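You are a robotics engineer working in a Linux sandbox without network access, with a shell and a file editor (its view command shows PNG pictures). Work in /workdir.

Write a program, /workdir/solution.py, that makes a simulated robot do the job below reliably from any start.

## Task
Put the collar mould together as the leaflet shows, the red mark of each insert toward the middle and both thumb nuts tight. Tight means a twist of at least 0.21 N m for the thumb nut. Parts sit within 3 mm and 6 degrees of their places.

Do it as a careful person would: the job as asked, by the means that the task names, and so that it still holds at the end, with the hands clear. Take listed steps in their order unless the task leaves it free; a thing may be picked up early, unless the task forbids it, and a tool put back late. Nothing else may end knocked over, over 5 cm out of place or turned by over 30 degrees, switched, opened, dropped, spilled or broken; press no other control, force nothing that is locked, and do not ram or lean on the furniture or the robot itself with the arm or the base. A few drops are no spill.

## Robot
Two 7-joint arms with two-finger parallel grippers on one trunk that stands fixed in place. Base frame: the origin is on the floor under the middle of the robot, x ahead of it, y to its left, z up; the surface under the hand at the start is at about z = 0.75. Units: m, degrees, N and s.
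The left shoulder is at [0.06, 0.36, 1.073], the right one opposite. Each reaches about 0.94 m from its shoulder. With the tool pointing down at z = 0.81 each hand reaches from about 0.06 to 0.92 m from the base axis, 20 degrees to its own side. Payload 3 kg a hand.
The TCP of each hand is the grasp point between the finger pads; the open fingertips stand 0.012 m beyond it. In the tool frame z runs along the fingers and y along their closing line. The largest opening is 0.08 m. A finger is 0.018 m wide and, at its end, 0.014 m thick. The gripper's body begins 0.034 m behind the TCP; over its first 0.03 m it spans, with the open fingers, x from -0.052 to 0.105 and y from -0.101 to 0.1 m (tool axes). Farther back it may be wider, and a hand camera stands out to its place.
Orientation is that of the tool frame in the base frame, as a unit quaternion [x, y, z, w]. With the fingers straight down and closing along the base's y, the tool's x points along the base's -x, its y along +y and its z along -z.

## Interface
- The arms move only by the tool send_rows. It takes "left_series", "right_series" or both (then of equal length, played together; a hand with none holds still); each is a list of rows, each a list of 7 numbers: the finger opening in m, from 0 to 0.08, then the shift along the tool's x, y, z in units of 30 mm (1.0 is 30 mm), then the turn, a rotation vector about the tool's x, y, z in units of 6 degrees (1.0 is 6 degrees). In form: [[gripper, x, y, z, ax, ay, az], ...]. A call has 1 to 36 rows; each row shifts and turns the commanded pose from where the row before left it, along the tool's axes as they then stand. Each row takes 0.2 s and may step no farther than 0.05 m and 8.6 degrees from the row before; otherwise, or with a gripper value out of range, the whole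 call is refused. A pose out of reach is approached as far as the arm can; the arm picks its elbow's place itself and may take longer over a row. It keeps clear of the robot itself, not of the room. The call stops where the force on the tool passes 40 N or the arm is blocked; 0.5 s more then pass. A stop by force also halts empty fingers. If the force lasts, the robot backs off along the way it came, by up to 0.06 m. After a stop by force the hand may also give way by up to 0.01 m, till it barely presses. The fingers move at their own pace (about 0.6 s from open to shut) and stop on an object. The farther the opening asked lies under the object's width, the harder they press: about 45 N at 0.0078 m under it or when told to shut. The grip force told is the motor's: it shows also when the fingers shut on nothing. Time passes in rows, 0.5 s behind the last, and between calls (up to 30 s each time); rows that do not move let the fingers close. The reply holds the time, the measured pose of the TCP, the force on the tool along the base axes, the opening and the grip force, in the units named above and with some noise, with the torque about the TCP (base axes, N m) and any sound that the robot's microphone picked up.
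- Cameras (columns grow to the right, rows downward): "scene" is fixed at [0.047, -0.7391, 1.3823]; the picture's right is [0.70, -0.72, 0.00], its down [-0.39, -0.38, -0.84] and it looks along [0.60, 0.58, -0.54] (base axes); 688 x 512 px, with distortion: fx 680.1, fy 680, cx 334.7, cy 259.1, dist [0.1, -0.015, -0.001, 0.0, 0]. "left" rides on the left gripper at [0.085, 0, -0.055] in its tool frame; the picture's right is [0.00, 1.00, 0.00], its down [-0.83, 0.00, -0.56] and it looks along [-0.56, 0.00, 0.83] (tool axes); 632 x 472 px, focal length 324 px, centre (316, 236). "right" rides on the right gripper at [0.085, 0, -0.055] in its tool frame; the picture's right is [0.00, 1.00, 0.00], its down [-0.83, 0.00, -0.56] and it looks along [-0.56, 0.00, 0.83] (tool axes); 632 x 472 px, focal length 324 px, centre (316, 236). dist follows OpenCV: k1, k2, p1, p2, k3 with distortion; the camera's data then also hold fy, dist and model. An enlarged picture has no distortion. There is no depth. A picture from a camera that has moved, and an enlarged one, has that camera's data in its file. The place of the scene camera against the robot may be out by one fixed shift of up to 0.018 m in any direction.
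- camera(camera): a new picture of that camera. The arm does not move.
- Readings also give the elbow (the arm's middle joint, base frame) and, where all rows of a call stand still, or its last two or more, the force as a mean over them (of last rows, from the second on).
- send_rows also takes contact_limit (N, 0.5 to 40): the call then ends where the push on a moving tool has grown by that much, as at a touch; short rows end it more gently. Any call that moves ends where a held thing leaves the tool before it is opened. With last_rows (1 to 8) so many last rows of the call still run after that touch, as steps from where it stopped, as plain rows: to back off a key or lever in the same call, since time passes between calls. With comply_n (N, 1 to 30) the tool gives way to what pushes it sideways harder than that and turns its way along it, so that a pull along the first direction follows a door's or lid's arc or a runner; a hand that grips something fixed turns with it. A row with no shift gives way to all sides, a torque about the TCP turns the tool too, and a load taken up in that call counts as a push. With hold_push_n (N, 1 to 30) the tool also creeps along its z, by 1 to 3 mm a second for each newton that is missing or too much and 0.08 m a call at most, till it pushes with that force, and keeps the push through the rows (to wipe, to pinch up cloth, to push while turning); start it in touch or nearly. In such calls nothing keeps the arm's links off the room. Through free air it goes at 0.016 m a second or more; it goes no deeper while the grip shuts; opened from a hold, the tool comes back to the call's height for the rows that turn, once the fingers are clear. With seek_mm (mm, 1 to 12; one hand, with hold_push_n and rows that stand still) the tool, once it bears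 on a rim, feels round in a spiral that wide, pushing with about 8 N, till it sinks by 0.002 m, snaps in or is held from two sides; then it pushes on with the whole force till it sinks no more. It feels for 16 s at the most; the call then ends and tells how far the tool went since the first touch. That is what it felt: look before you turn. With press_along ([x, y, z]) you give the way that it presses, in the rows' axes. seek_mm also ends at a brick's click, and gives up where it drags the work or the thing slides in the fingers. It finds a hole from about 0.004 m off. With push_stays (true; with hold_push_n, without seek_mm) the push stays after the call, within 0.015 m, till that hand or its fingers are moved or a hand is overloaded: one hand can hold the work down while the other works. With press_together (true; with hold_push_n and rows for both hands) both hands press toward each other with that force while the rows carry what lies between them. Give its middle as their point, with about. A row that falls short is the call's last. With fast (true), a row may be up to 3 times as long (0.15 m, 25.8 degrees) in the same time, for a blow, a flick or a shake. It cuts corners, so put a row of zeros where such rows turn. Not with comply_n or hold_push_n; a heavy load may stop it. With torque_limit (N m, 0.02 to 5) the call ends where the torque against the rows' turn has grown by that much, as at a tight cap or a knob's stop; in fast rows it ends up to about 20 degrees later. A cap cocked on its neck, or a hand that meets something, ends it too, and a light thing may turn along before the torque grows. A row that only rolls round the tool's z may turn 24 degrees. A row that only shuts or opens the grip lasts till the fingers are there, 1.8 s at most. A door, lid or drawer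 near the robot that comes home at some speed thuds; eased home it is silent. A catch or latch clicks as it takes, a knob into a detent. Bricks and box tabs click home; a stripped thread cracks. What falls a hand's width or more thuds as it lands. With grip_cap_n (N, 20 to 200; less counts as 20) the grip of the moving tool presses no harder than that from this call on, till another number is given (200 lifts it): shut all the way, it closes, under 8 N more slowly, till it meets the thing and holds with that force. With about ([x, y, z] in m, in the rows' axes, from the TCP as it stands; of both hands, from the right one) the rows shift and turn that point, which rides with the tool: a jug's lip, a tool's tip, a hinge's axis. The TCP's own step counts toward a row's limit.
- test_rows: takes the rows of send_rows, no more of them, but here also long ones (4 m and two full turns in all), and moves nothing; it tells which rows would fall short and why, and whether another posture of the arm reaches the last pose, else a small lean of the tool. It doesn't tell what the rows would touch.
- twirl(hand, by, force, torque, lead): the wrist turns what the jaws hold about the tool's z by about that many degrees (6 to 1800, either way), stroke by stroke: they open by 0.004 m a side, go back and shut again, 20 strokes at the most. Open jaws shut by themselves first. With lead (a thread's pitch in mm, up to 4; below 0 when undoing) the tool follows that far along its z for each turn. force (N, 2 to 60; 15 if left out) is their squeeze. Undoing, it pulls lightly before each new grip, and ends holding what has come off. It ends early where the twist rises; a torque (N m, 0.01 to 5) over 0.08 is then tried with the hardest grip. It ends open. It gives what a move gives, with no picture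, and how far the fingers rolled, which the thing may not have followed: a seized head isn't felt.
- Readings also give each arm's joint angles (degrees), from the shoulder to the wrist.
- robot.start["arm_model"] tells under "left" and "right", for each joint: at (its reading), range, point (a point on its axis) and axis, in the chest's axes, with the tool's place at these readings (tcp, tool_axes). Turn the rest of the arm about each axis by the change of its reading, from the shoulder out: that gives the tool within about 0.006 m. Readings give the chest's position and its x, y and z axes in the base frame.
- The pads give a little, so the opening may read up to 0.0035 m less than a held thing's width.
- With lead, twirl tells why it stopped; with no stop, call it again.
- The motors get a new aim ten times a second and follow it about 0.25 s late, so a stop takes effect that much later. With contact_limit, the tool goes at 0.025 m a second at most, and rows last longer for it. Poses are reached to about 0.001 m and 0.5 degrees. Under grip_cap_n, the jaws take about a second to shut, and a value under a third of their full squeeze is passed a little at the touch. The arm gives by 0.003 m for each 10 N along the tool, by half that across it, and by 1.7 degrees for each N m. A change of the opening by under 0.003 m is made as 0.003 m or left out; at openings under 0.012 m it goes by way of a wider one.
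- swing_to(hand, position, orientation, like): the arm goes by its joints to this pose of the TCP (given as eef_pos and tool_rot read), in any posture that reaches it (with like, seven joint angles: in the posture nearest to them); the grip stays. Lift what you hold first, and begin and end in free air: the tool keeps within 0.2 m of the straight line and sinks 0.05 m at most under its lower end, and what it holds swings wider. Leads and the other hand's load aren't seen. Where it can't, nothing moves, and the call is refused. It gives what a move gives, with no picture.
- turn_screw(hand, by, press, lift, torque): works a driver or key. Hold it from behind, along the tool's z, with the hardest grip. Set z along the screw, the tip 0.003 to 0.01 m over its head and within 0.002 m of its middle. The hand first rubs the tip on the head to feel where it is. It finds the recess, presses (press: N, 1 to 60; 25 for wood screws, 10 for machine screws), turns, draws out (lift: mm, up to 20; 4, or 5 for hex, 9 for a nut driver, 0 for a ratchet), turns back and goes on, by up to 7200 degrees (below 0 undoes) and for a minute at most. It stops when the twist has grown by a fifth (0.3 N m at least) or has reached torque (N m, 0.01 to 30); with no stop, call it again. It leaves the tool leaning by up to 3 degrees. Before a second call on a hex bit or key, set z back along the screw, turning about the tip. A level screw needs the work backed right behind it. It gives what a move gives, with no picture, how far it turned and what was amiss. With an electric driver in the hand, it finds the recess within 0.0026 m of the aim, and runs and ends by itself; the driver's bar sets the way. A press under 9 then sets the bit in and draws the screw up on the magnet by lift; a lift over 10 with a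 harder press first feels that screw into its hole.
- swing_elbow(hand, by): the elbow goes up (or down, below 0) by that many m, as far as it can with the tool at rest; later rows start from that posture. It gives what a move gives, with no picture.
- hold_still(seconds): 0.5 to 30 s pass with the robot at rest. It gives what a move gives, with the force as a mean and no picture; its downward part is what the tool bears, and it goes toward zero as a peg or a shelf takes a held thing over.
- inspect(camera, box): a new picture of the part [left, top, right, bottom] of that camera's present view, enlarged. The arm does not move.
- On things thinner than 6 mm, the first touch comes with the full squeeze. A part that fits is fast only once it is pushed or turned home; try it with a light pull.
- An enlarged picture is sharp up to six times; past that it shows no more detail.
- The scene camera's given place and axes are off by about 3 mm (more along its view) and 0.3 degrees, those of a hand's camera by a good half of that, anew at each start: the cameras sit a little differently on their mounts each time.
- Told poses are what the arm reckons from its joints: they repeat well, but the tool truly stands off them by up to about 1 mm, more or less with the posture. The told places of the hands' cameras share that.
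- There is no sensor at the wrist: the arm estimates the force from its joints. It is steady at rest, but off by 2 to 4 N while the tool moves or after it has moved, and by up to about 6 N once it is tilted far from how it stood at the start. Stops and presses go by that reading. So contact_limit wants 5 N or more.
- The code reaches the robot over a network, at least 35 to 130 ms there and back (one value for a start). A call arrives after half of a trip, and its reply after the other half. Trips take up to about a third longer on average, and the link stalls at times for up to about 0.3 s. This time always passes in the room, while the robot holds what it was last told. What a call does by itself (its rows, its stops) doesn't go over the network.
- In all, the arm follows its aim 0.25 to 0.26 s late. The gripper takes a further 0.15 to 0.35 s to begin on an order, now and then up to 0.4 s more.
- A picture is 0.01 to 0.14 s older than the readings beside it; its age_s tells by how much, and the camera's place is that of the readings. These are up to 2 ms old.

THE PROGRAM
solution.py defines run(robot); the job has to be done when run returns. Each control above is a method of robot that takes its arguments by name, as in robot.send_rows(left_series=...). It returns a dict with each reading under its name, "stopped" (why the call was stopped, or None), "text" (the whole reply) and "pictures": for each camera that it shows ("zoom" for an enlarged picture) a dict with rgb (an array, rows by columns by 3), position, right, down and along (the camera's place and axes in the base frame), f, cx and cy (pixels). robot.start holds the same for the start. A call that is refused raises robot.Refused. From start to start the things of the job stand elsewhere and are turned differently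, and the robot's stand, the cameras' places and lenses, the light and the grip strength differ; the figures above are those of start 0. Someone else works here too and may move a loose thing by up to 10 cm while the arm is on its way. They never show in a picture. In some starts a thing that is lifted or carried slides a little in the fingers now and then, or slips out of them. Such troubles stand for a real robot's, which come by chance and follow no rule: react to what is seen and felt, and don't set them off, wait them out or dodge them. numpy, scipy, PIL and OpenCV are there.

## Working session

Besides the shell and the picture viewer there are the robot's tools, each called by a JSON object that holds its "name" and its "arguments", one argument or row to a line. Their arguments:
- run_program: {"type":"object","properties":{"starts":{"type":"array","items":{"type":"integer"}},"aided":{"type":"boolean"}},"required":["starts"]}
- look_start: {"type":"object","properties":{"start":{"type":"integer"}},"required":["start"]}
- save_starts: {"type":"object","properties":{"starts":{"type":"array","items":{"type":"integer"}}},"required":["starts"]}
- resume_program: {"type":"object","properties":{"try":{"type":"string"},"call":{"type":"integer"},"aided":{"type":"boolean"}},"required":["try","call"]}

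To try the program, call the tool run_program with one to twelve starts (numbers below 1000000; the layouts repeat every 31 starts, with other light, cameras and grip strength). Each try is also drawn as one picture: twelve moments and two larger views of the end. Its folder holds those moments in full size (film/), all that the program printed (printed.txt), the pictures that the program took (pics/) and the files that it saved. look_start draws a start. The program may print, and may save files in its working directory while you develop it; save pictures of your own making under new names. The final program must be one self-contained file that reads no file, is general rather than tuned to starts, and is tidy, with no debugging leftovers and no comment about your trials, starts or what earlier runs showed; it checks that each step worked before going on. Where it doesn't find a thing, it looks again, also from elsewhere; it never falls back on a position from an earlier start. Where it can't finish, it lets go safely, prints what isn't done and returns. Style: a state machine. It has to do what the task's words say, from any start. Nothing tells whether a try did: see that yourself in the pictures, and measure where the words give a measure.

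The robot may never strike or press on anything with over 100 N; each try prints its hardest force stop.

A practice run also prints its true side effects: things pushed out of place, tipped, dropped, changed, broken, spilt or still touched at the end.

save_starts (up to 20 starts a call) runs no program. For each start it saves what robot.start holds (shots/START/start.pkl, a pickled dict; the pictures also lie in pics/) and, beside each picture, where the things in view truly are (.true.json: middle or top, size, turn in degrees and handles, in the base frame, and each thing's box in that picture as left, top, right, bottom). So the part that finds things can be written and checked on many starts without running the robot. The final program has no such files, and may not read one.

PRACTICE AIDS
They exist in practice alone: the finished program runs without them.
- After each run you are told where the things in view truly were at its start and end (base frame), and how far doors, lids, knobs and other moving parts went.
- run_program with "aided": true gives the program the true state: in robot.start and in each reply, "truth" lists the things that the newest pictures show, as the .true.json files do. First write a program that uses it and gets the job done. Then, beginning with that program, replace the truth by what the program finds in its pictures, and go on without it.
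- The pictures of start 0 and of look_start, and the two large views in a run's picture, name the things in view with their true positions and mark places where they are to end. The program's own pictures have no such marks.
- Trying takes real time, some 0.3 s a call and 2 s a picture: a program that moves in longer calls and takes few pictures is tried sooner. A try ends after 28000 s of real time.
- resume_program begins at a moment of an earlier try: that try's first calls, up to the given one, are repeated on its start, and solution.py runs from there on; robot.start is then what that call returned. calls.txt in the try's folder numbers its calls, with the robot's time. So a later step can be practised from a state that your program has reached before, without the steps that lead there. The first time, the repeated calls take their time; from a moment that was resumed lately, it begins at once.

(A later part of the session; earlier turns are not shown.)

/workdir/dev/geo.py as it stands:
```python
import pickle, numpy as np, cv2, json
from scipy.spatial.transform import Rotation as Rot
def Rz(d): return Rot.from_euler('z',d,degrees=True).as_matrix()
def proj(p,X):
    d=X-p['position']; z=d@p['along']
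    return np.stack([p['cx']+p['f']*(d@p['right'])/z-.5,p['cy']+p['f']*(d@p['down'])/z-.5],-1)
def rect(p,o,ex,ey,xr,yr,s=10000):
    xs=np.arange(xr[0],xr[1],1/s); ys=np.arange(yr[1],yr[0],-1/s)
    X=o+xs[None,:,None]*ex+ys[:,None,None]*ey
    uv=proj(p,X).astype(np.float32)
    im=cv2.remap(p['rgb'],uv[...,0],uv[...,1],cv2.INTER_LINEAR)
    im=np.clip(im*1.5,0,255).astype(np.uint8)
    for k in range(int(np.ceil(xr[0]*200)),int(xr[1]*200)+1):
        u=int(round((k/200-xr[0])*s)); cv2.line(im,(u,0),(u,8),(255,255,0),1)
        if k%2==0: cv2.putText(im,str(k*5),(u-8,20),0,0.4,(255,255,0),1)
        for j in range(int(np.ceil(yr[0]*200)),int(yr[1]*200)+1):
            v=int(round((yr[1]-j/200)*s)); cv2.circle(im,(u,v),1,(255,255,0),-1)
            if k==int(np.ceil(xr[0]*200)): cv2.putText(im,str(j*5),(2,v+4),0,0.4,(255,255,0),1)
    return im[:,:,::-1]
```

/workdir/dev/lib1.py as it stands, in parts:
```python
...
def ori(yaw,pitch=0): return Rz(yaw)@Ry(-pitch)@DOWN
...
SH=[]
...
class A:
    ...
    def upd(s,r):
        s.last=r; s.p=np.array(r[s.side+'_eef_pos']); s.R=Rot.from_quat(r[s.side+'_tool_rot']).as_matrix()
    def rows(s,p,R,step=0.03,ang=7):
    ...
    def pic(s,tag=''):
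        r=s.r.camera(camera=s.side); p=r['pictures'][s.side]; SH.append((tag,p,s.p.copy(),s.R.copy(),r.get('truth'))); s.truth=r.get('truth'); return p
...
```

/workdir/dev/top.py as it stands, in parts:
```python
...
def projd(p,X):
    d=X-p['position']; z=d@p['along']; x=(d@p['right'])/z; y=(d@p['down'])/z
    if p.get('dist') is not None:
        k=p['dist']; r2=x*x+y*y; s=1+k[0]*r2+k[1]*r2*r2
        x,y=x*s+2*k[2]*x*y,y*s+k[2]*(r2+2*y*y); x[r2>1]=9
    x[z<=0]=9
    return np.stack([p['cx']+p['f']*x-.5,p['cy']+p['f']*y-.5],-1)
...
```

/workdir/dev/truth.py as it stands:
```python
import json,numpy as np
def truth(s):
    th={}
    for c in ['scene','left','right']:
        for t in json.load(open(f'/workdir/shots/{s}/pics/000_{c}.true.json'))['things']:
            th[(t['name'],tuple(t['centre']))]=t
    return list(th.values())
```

View /workdir/dev/v.png

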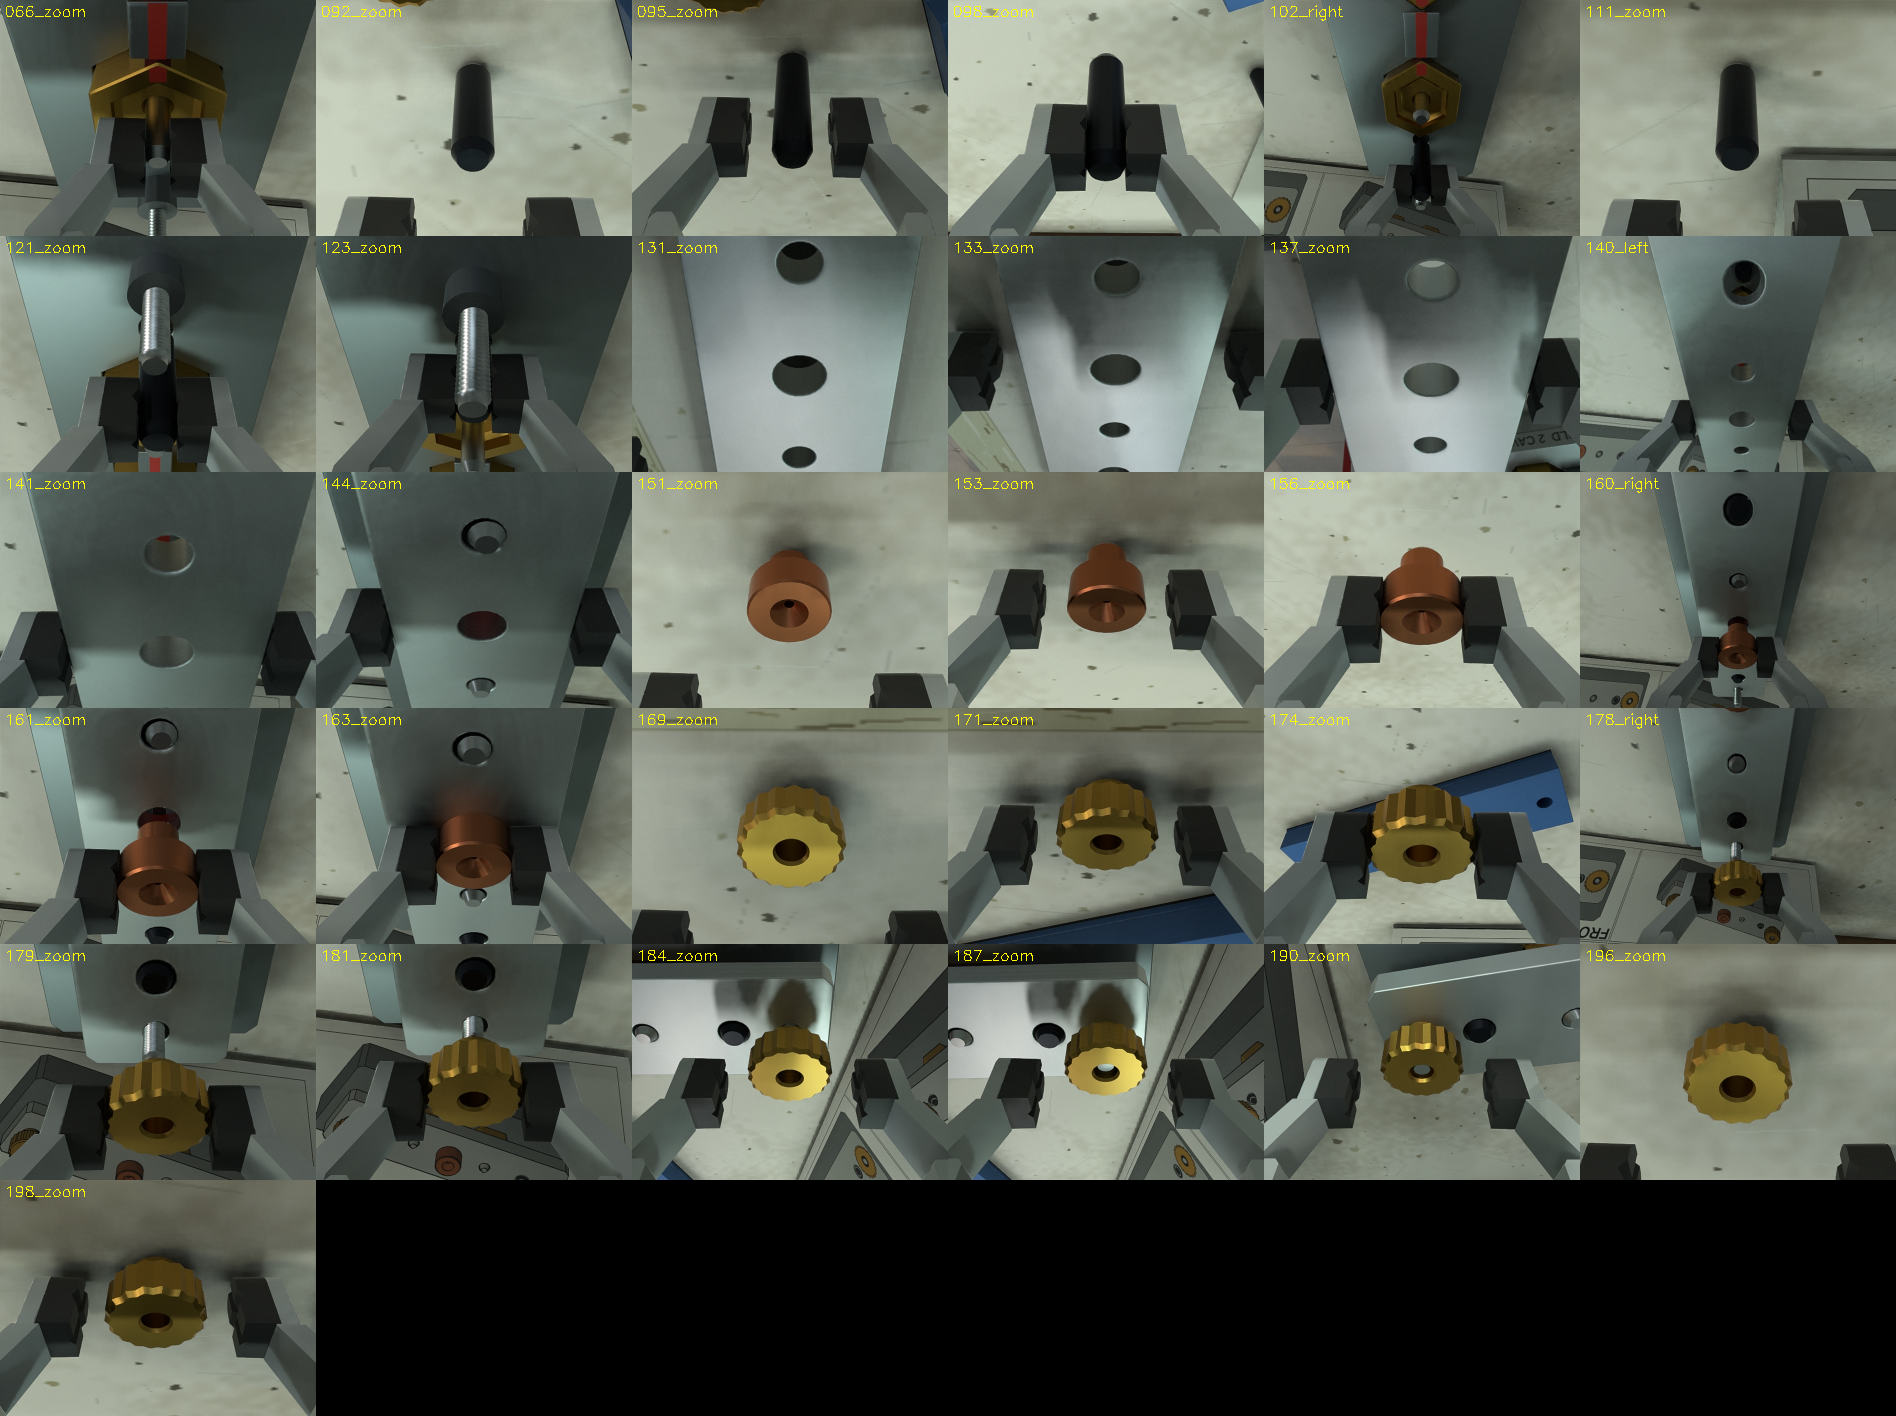

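View /workdir/dev/v1.png

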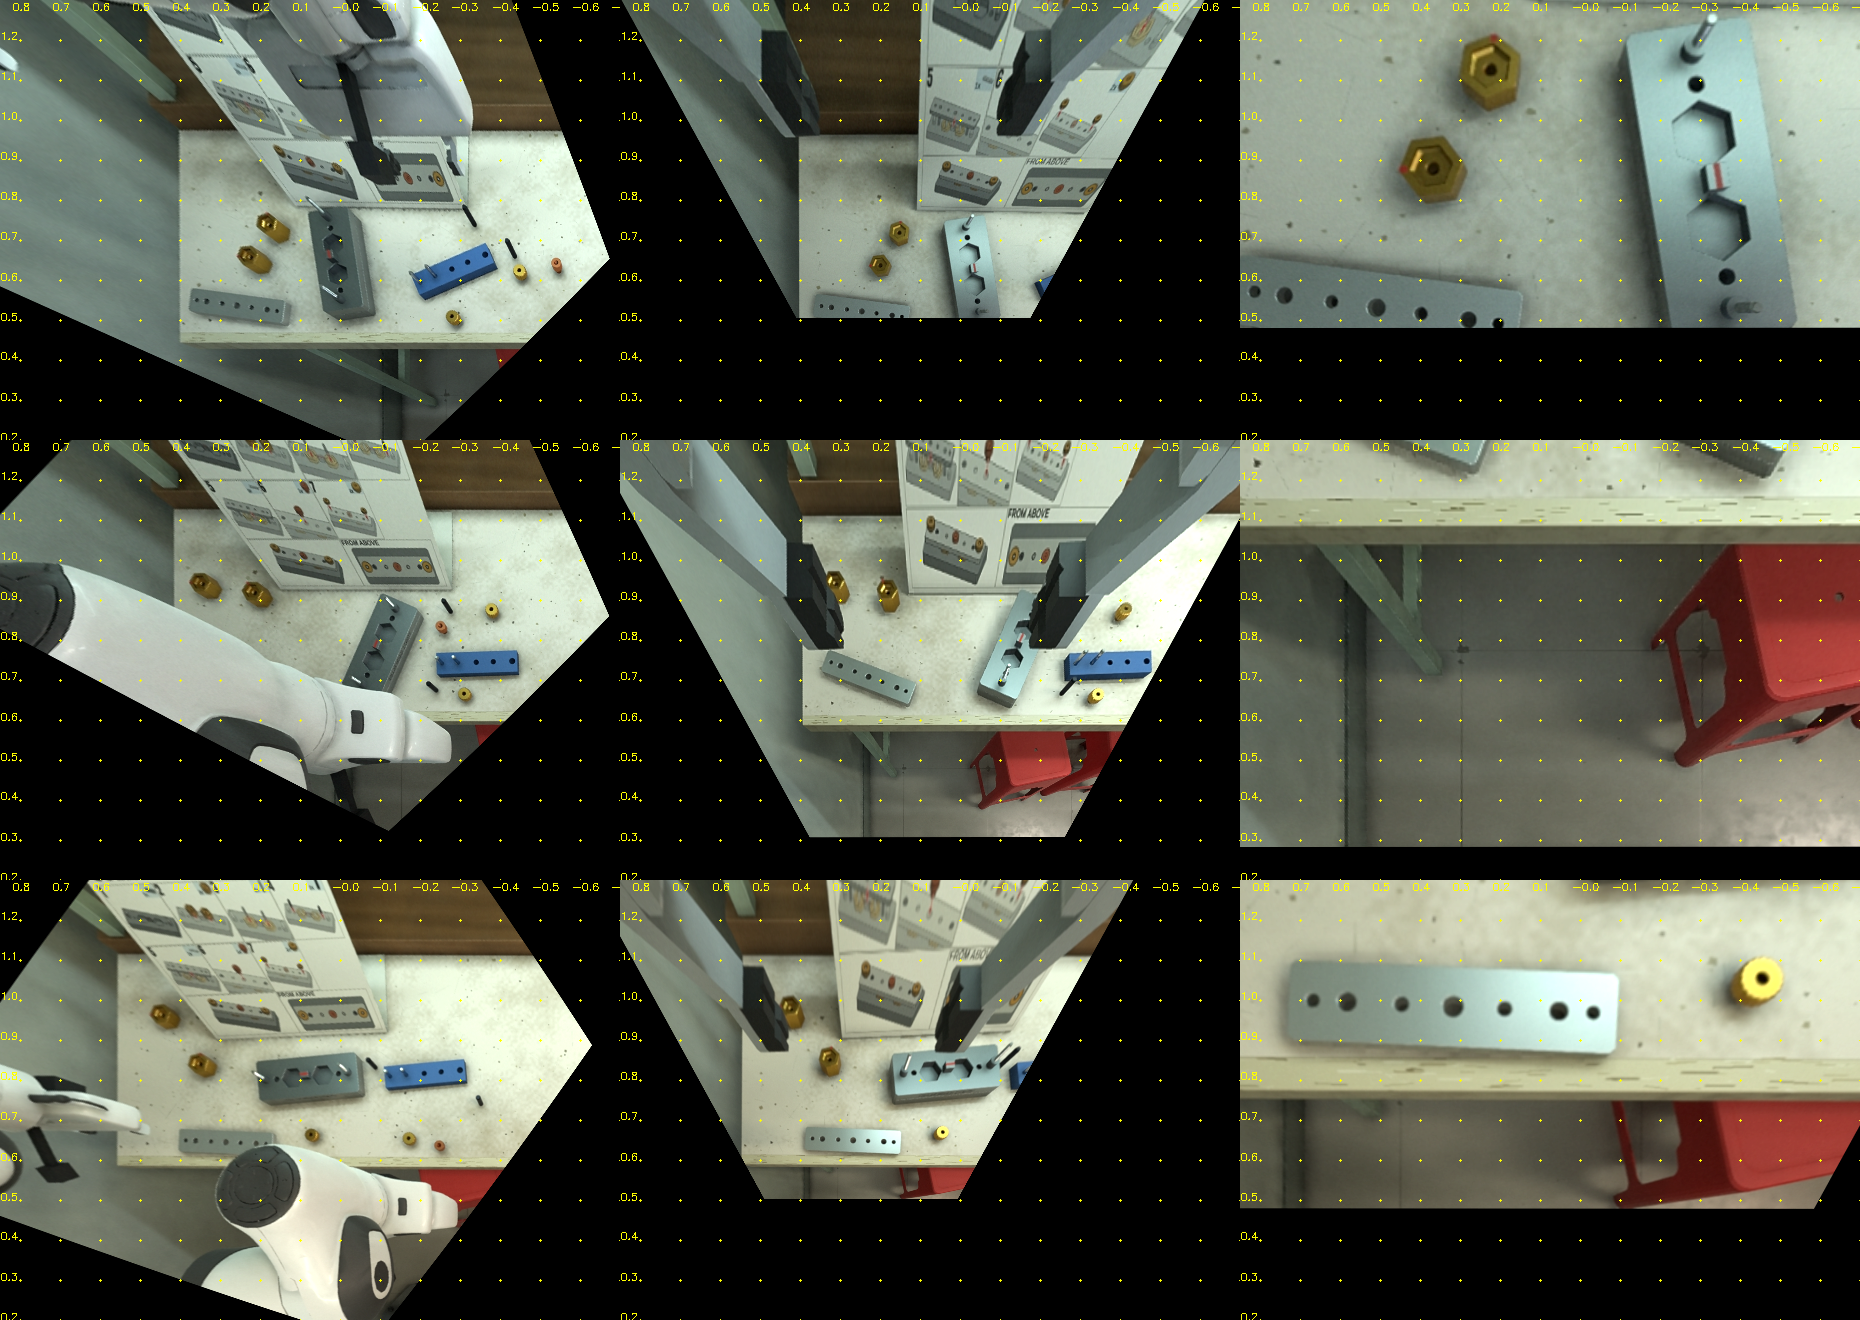

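```bash
cd /workdir/dev; cat > t1.py <<'E'
from top import *
from truth import truth
out={}
tiles=[]
for s in range(31):
    P=pickle.load(open(f'../shots/{s}/start.pkl','rb'))['pictures']
    xs=np.arange(0.1,1.4,.002); ys=np.arange(-.7,.8,.002)
    X=np.stack(np.broadcast_arrays(xs[:,None],ys[None,:],.75),-1)
    G=[]
    for c in ('left','right','scene'):
        p=P[c]; uv=projd(p,X).astype(np.float32)
        g=np.log(p['rgb'][...,1].astype(np.float32)+8)
        G.append(cv2.remap(g,uv[...,0],uv[...,1],cv2.INTER_LINEAR,borderValue=np.nan))
    import warnings; warnings.simplefilter('ignore')
    prof=[]
    for g in G[:2]:
        d=g[4:]-g[:-4]; d=d[:,(ys>-.6)&(ys<.35)]
        prof.append(np.clip(d,-.5,.5))
    d=np.concatenate(prof,1); m=np.nansum(d,1)/(np.isfinite(d).sum(1)+100); x=xs[2:-2]
    i=np.argmin(m); j=np.argmax(m)
    g=G[0]; d=np.clip(g[:,4:]-g[:,:-4],-.3,.3)[(xs>x[i]-.5)&(xs<x[i]-.02)]; my=np.nansum(d,0)/(np.isfinite(d).sum(0)+40); y=ys[2:-2]; my[y<.3]=0
    k=np.argmin(my)
    T=truth(s); lf=[t for t in T if t['name']=='leaflet']
    out[s]=(x[i],y[k])
    print(s,'back %.3f (%.2f) front %.3f (%.2f) depth %.3f left %.3f (%.2f)'%(x[i],m[i],x[j],m[j],x[i]-x[j],y[k],my[k]), [(round(t['centre'][0]-x[i],3),round(t['centre'][1]-y[k],3),t['yaw']) for t in lf],
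      'parts x %.3f..%.3f  y<%.3f'%(min(t['centre'][0] for t in T)-x[i],max(t['centre'][0] for t in T if t['name']!='leaflet')-x[i],max(t['centre'][1] for t in T)-y[k]))
pickle.dump(out,open('table.pkl','wb'))
E
python3 t1.py; python3 - <<'E'
import pickle,cv2,numpy as np
ims=[cv2.imread(f'/workdir/shots/{s}/pics/000_scene.png') for s in (9,13,6,21)]
cv2.imwrite('v.png',np.vstack([np.hstack(ims[:2]),np.hstack(ims[2:])]))
E
```

```text
0 back 0.966 (-0.18) front 0.444 (0.33) depth 0.522 left 0.400 (-0.25) [(np.float64(-0.101), np.float64(-0.507), -91.0)] parts x -0.473..-0.236  y<-0.161
1 back 1.108 (-0.16) front 0.588 (0.44) depth 0.520 left 0.398 (-0.12) [] parts x -0.457..-0.194  y<-0.095
2 back 1.016 (-0.17) front 0.910 (0.12) depth 0.106 left 0.452 (-0.24) [(np.float64(-0.119), np.float64(-0.505), -91.0)] parts x -0.479..-0.171  y<-0.195
3 back 1.016 (-0.18) front 0.490 (0.42) depth 0.526 left 0.408 (-0.18) [] parts x -0.479..-0.189  y<-0.115
4 back 0.758 (-0.16) front 0.442 (0.36) depth 0.316 left 0.494 (-0.22) [] parts x -0.229..-0.040  y<-0.047
5 back 0.966 (-0.16) front 0.442 (0.33) depth 0.524 left 0.446 (-0.20) [(np.float64(-0.118), np.float64(-0.474), -84.0)] parts x -0.481..-0.164  y<-0.205
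6 back 1.062 (-0.15) front 0.538 (0.42) depth 0.524 left 0.450 (-0.22) [] parts x -0.455..-0.264  y<-0.165
7 back 1.016 (-0.18) front 0.490 (0.42) depth 0.526 left 0.552 (-0.20) [] parts x -0.477..-0.225  y<-0.244
8 back 1.110 (-0.14) front 0.590 (0.42) depth 0.520 left 0.452 (-0.22) [] parts x -0.463..-0.284  y<-0.086
9 back 0.648 (-0.12) front 0.492 (0.42) depth 0.156 left 0.596 (-0.08) [] parts x -0.113..0.129  y<-0.160
10 back 1.116 (-0.13) front 0.590 (0.42) depth 0.526 left 0.550 (-0.14) [] parts x -0.479..-0.166  y<-0.135
11 back 1.122 (-0.15) front 0.590 (0.41) depth 0.532 left 0.550 (-0.15) [] parts x -0.477..-0.254  y<-0.069
12 back 1.018 (-0.20) front 0.486 (0.34) depth 0.532 left 0.594 (-0.18) [] parts x -0.488..-0.221  y<-0.144
13 back 1.062 (-0.19) front 0.540 (0.42) depth 0.522 left 0.544 (-0.25) [(np.float64(-0.122), np.float64(-0.463), -91.0)] parts x -0.475..-0.261  y<-0.159
14 back 1.012 (-0.18) front 0.486 (0.35) depth 0.526 left 0.444 (-0.25) [(np.float64(-0.11), np.float64(-0.47), -93.0)] parts x -0.440..-0.208  y<-0.145
15 back 0.962 (-0.19) front 0.440 (0.35) depth 0.522 left 0.500 (-0.21) [(np.float64(-0.108), np.float64(-0.446), -93.0)] parts x -0.470..-0.228  y<-0.172
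16 back 1.114 (-0.15) front 0.588 (0.42) depth 0.526 left 0.544 (-0.17) [] parts x -0.488..-0.235  y<-0.091
17 back 0.814 (-0.18) front 0.486 (0.42) depth 0.328 left 0.504 (-0.21) [(np.float64(0.095), np.float64(-0.43), -90.0)] parts x -0.261..0.061  y<-0.131
18 back 1.014 (-0.16) front 0.490 (0.40) depth 0.524 left 0.552 (-0.20) [(np.float64(-0.118), np.float64(-0.506), -86.0)] parts x -0.475..-0.170  y<-0.122
19 back 1.054 (-0.15) front 0.536 (0.43) depth 0.518 left 0.446 (-0.18) [] parts x -0.477..-0.189  y<-0.153
20 back 0.964 (-0.16) front 0.812 (0.07) depth 0.152 left 0.394 (-0.25) [(np.float64(-0.134), np.float64(-0.435), -84.0)] parts x -0.489..-0.232  y<-0.157
21 back 1.058 (-0.13) front 0.538 (0.42) depth 0.520 left 0.600 (-0.22) [] parts x -0.473..-0.183  y<-0.232
22 back 0.912 (-0.16) front 0.592 (0.41) depth 0.320 left 0.606 (-0.23) [] parts x -0.265..-0.066  y<-0.253
23 back 0.964 (-0.18) front 0.442 (0.36) depth 0.522 left 0.550 (-0.24) [(np.float64(-0.104), np.float64(-0.444), -90.0)] parts x -0.469..-0.150  y<-0.175
24 back 1.066 (-0.18) front 0.538 (0.40) depth 0.528 left 0.400 (-0.20) [] parts x -0.439..-0.235  y<-0.175
25 back 1.016 (-0.16) front 0.494 (0.33) depth 0.522 left 0.598 (-0.21) [] parts x -0.485..-0.269  y<-0.168
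26 back 0.812 (-0.18) front 0.520 (0.09) depth 0.292 left 0.450 (-0.24) [(np.float64(-0.097), np.float64(-0.419), -89.0)] parts x -0.484..-0.243  y<-0.122
27 back 1.016 (-0.14) front 0.490 (0.41) depth 0.526 left 0.596 (-0.22) [(np.float64(-0.107), np.float64(-0.476), -90.0)] parts x -0.487..-0.213  y<-0.227
28 back 0.624 (-0.15) front 0.488 (0.42) depth 0.136 left 0.500 (-0.15) [] parts x -0.092..0.214  y<-0.179
29 back 0.866 (-0.13) front 0.538 (0.42) depth 0.328 left 0.496 (-0.24) [] parts x -0.293..-0.065  y<-0.147
30 back 0.960 (-0.13) front 0.436 (0.42) depth 0.524 left 0.450 (-0.22) [(np.float64(-0.123), np.float64(-0.479), -94.0)] parts x -0.440..-0.097  y<-0.191
```

View /workdir/dev/v.png

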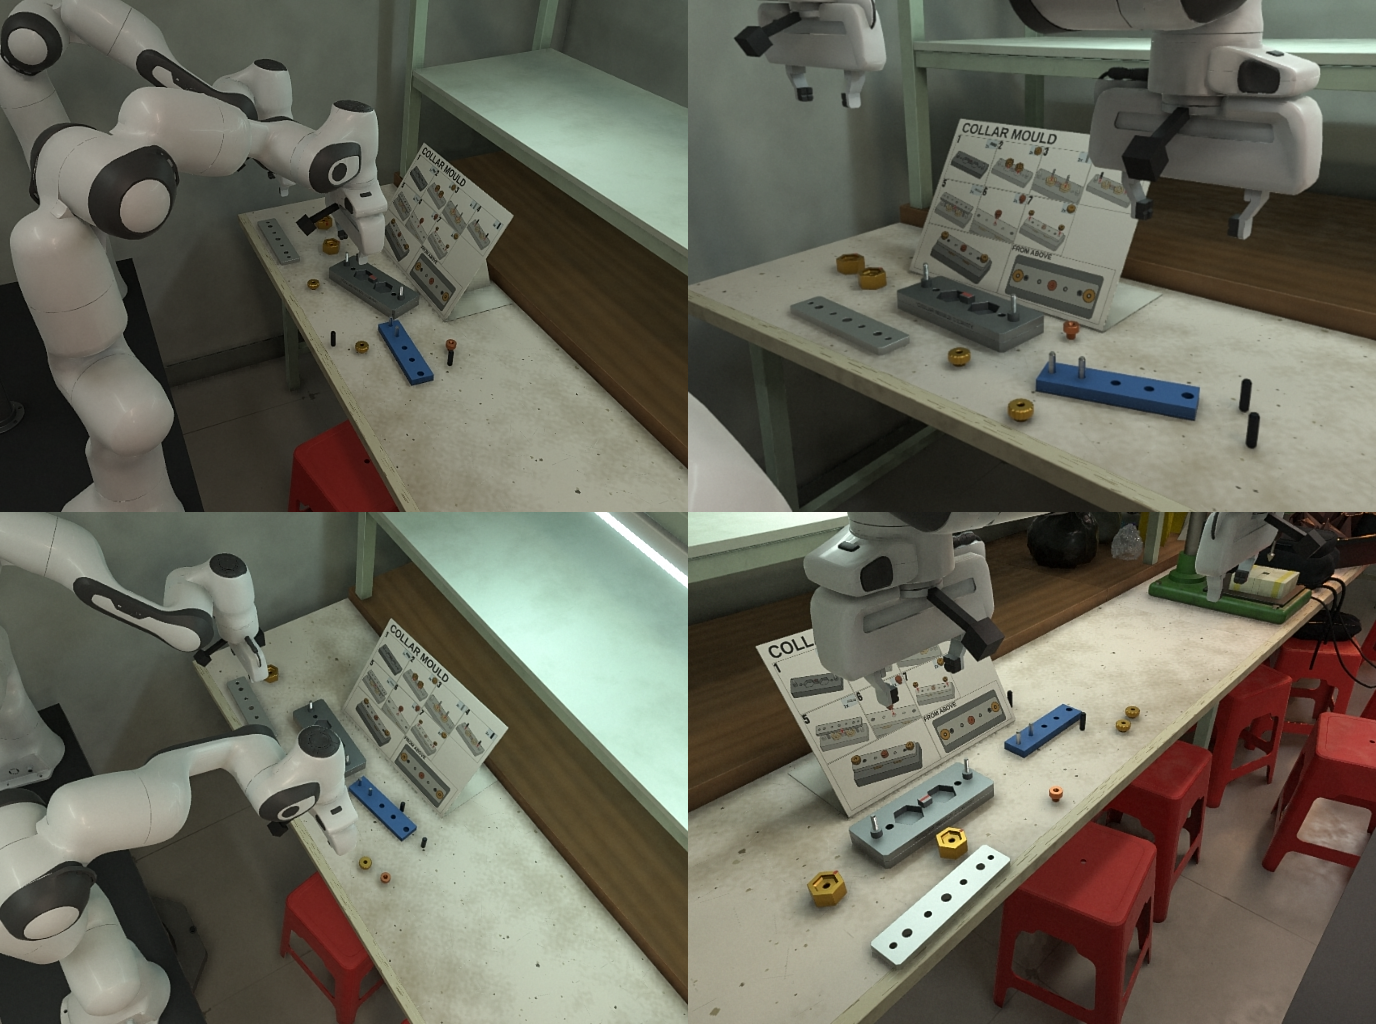

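```bash
cd /workdir; cat > dev/e6.py <<'E'
def proj(p,X):
    d=X-p['position']; z=d@p['along']; z=np.where(z>0.01,z,np.nan)
    return np.nan_to_num(np.stack([p['cx']+p['f']*(d@p['right'])/z-.5,p['cy']+p['f']*(d@p['down'])/z-.5],-1),nan=-99)
def table(P):
    xs=np.arange(0.1,1.4,.002); ys=np.arange(-.6,.35,.002)
    X=np.stack(np.broadcast_arrays(xs[:,None],ys[None,:],.75),-1); prof=[]
    for c in ('left','right'):
        p=P[c]; uv=proj(p,X).astype(np.float32)
        g=cv2.remap(np.log(p['rgb'][...,1].astype(np.float32)+8),uv[...,0],uv[...,1],cv2.INTER_LINEAR,borderValue=np.nan)
        prof.append(np.clip(g[6:]-g[:-6],-.5,.5))
    d=np.concatenate(prof,1); m=np.nansum(d,1)/(np.isfinite(d).sum(1)+100); x=xs[3:-3]
    return x[np.argmax(m[:-262]-m[262:])]
def run(robot):
    L=A(robot,'left'); Rr=A(robot,'right')
    xf=table(robot.start['pictures']); print('front',xf)
    def both(pl,pr,R):
        a,b=L.rows(pl,R,.048,8),Rr.rows(pr,R,.048,8); n=max(len(a),len(b)); z=[[.08,0,0,0,0,0,0]]
        r=robot.send_rows(left_series=a+z*(n-len(a)),right_series=b+z*(n-len(b)))
        for h,p in((L,pl),(Rr,pr)):
            h.upd(r); h.cp,h.cR=np.array(p),R; print(np.round((h.p-p)*1e3,1),r[h.side+'_elbow'],r['stopped'],r['time']); h.pic('survey')
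    x=min(xf+.16,.72)
    both([x,.24,1.07],[x,-.16,1.07],ori(0,-8))
    both([x-.02,.04,1.07],[x-.02,-.38,1.07],ori(0,-8))
    pickle.dump(SH,open('sh.pkl','wb'))
E
cat dev/lib1.py dev/e6.py > solution.py
```

```text
(no output)
```

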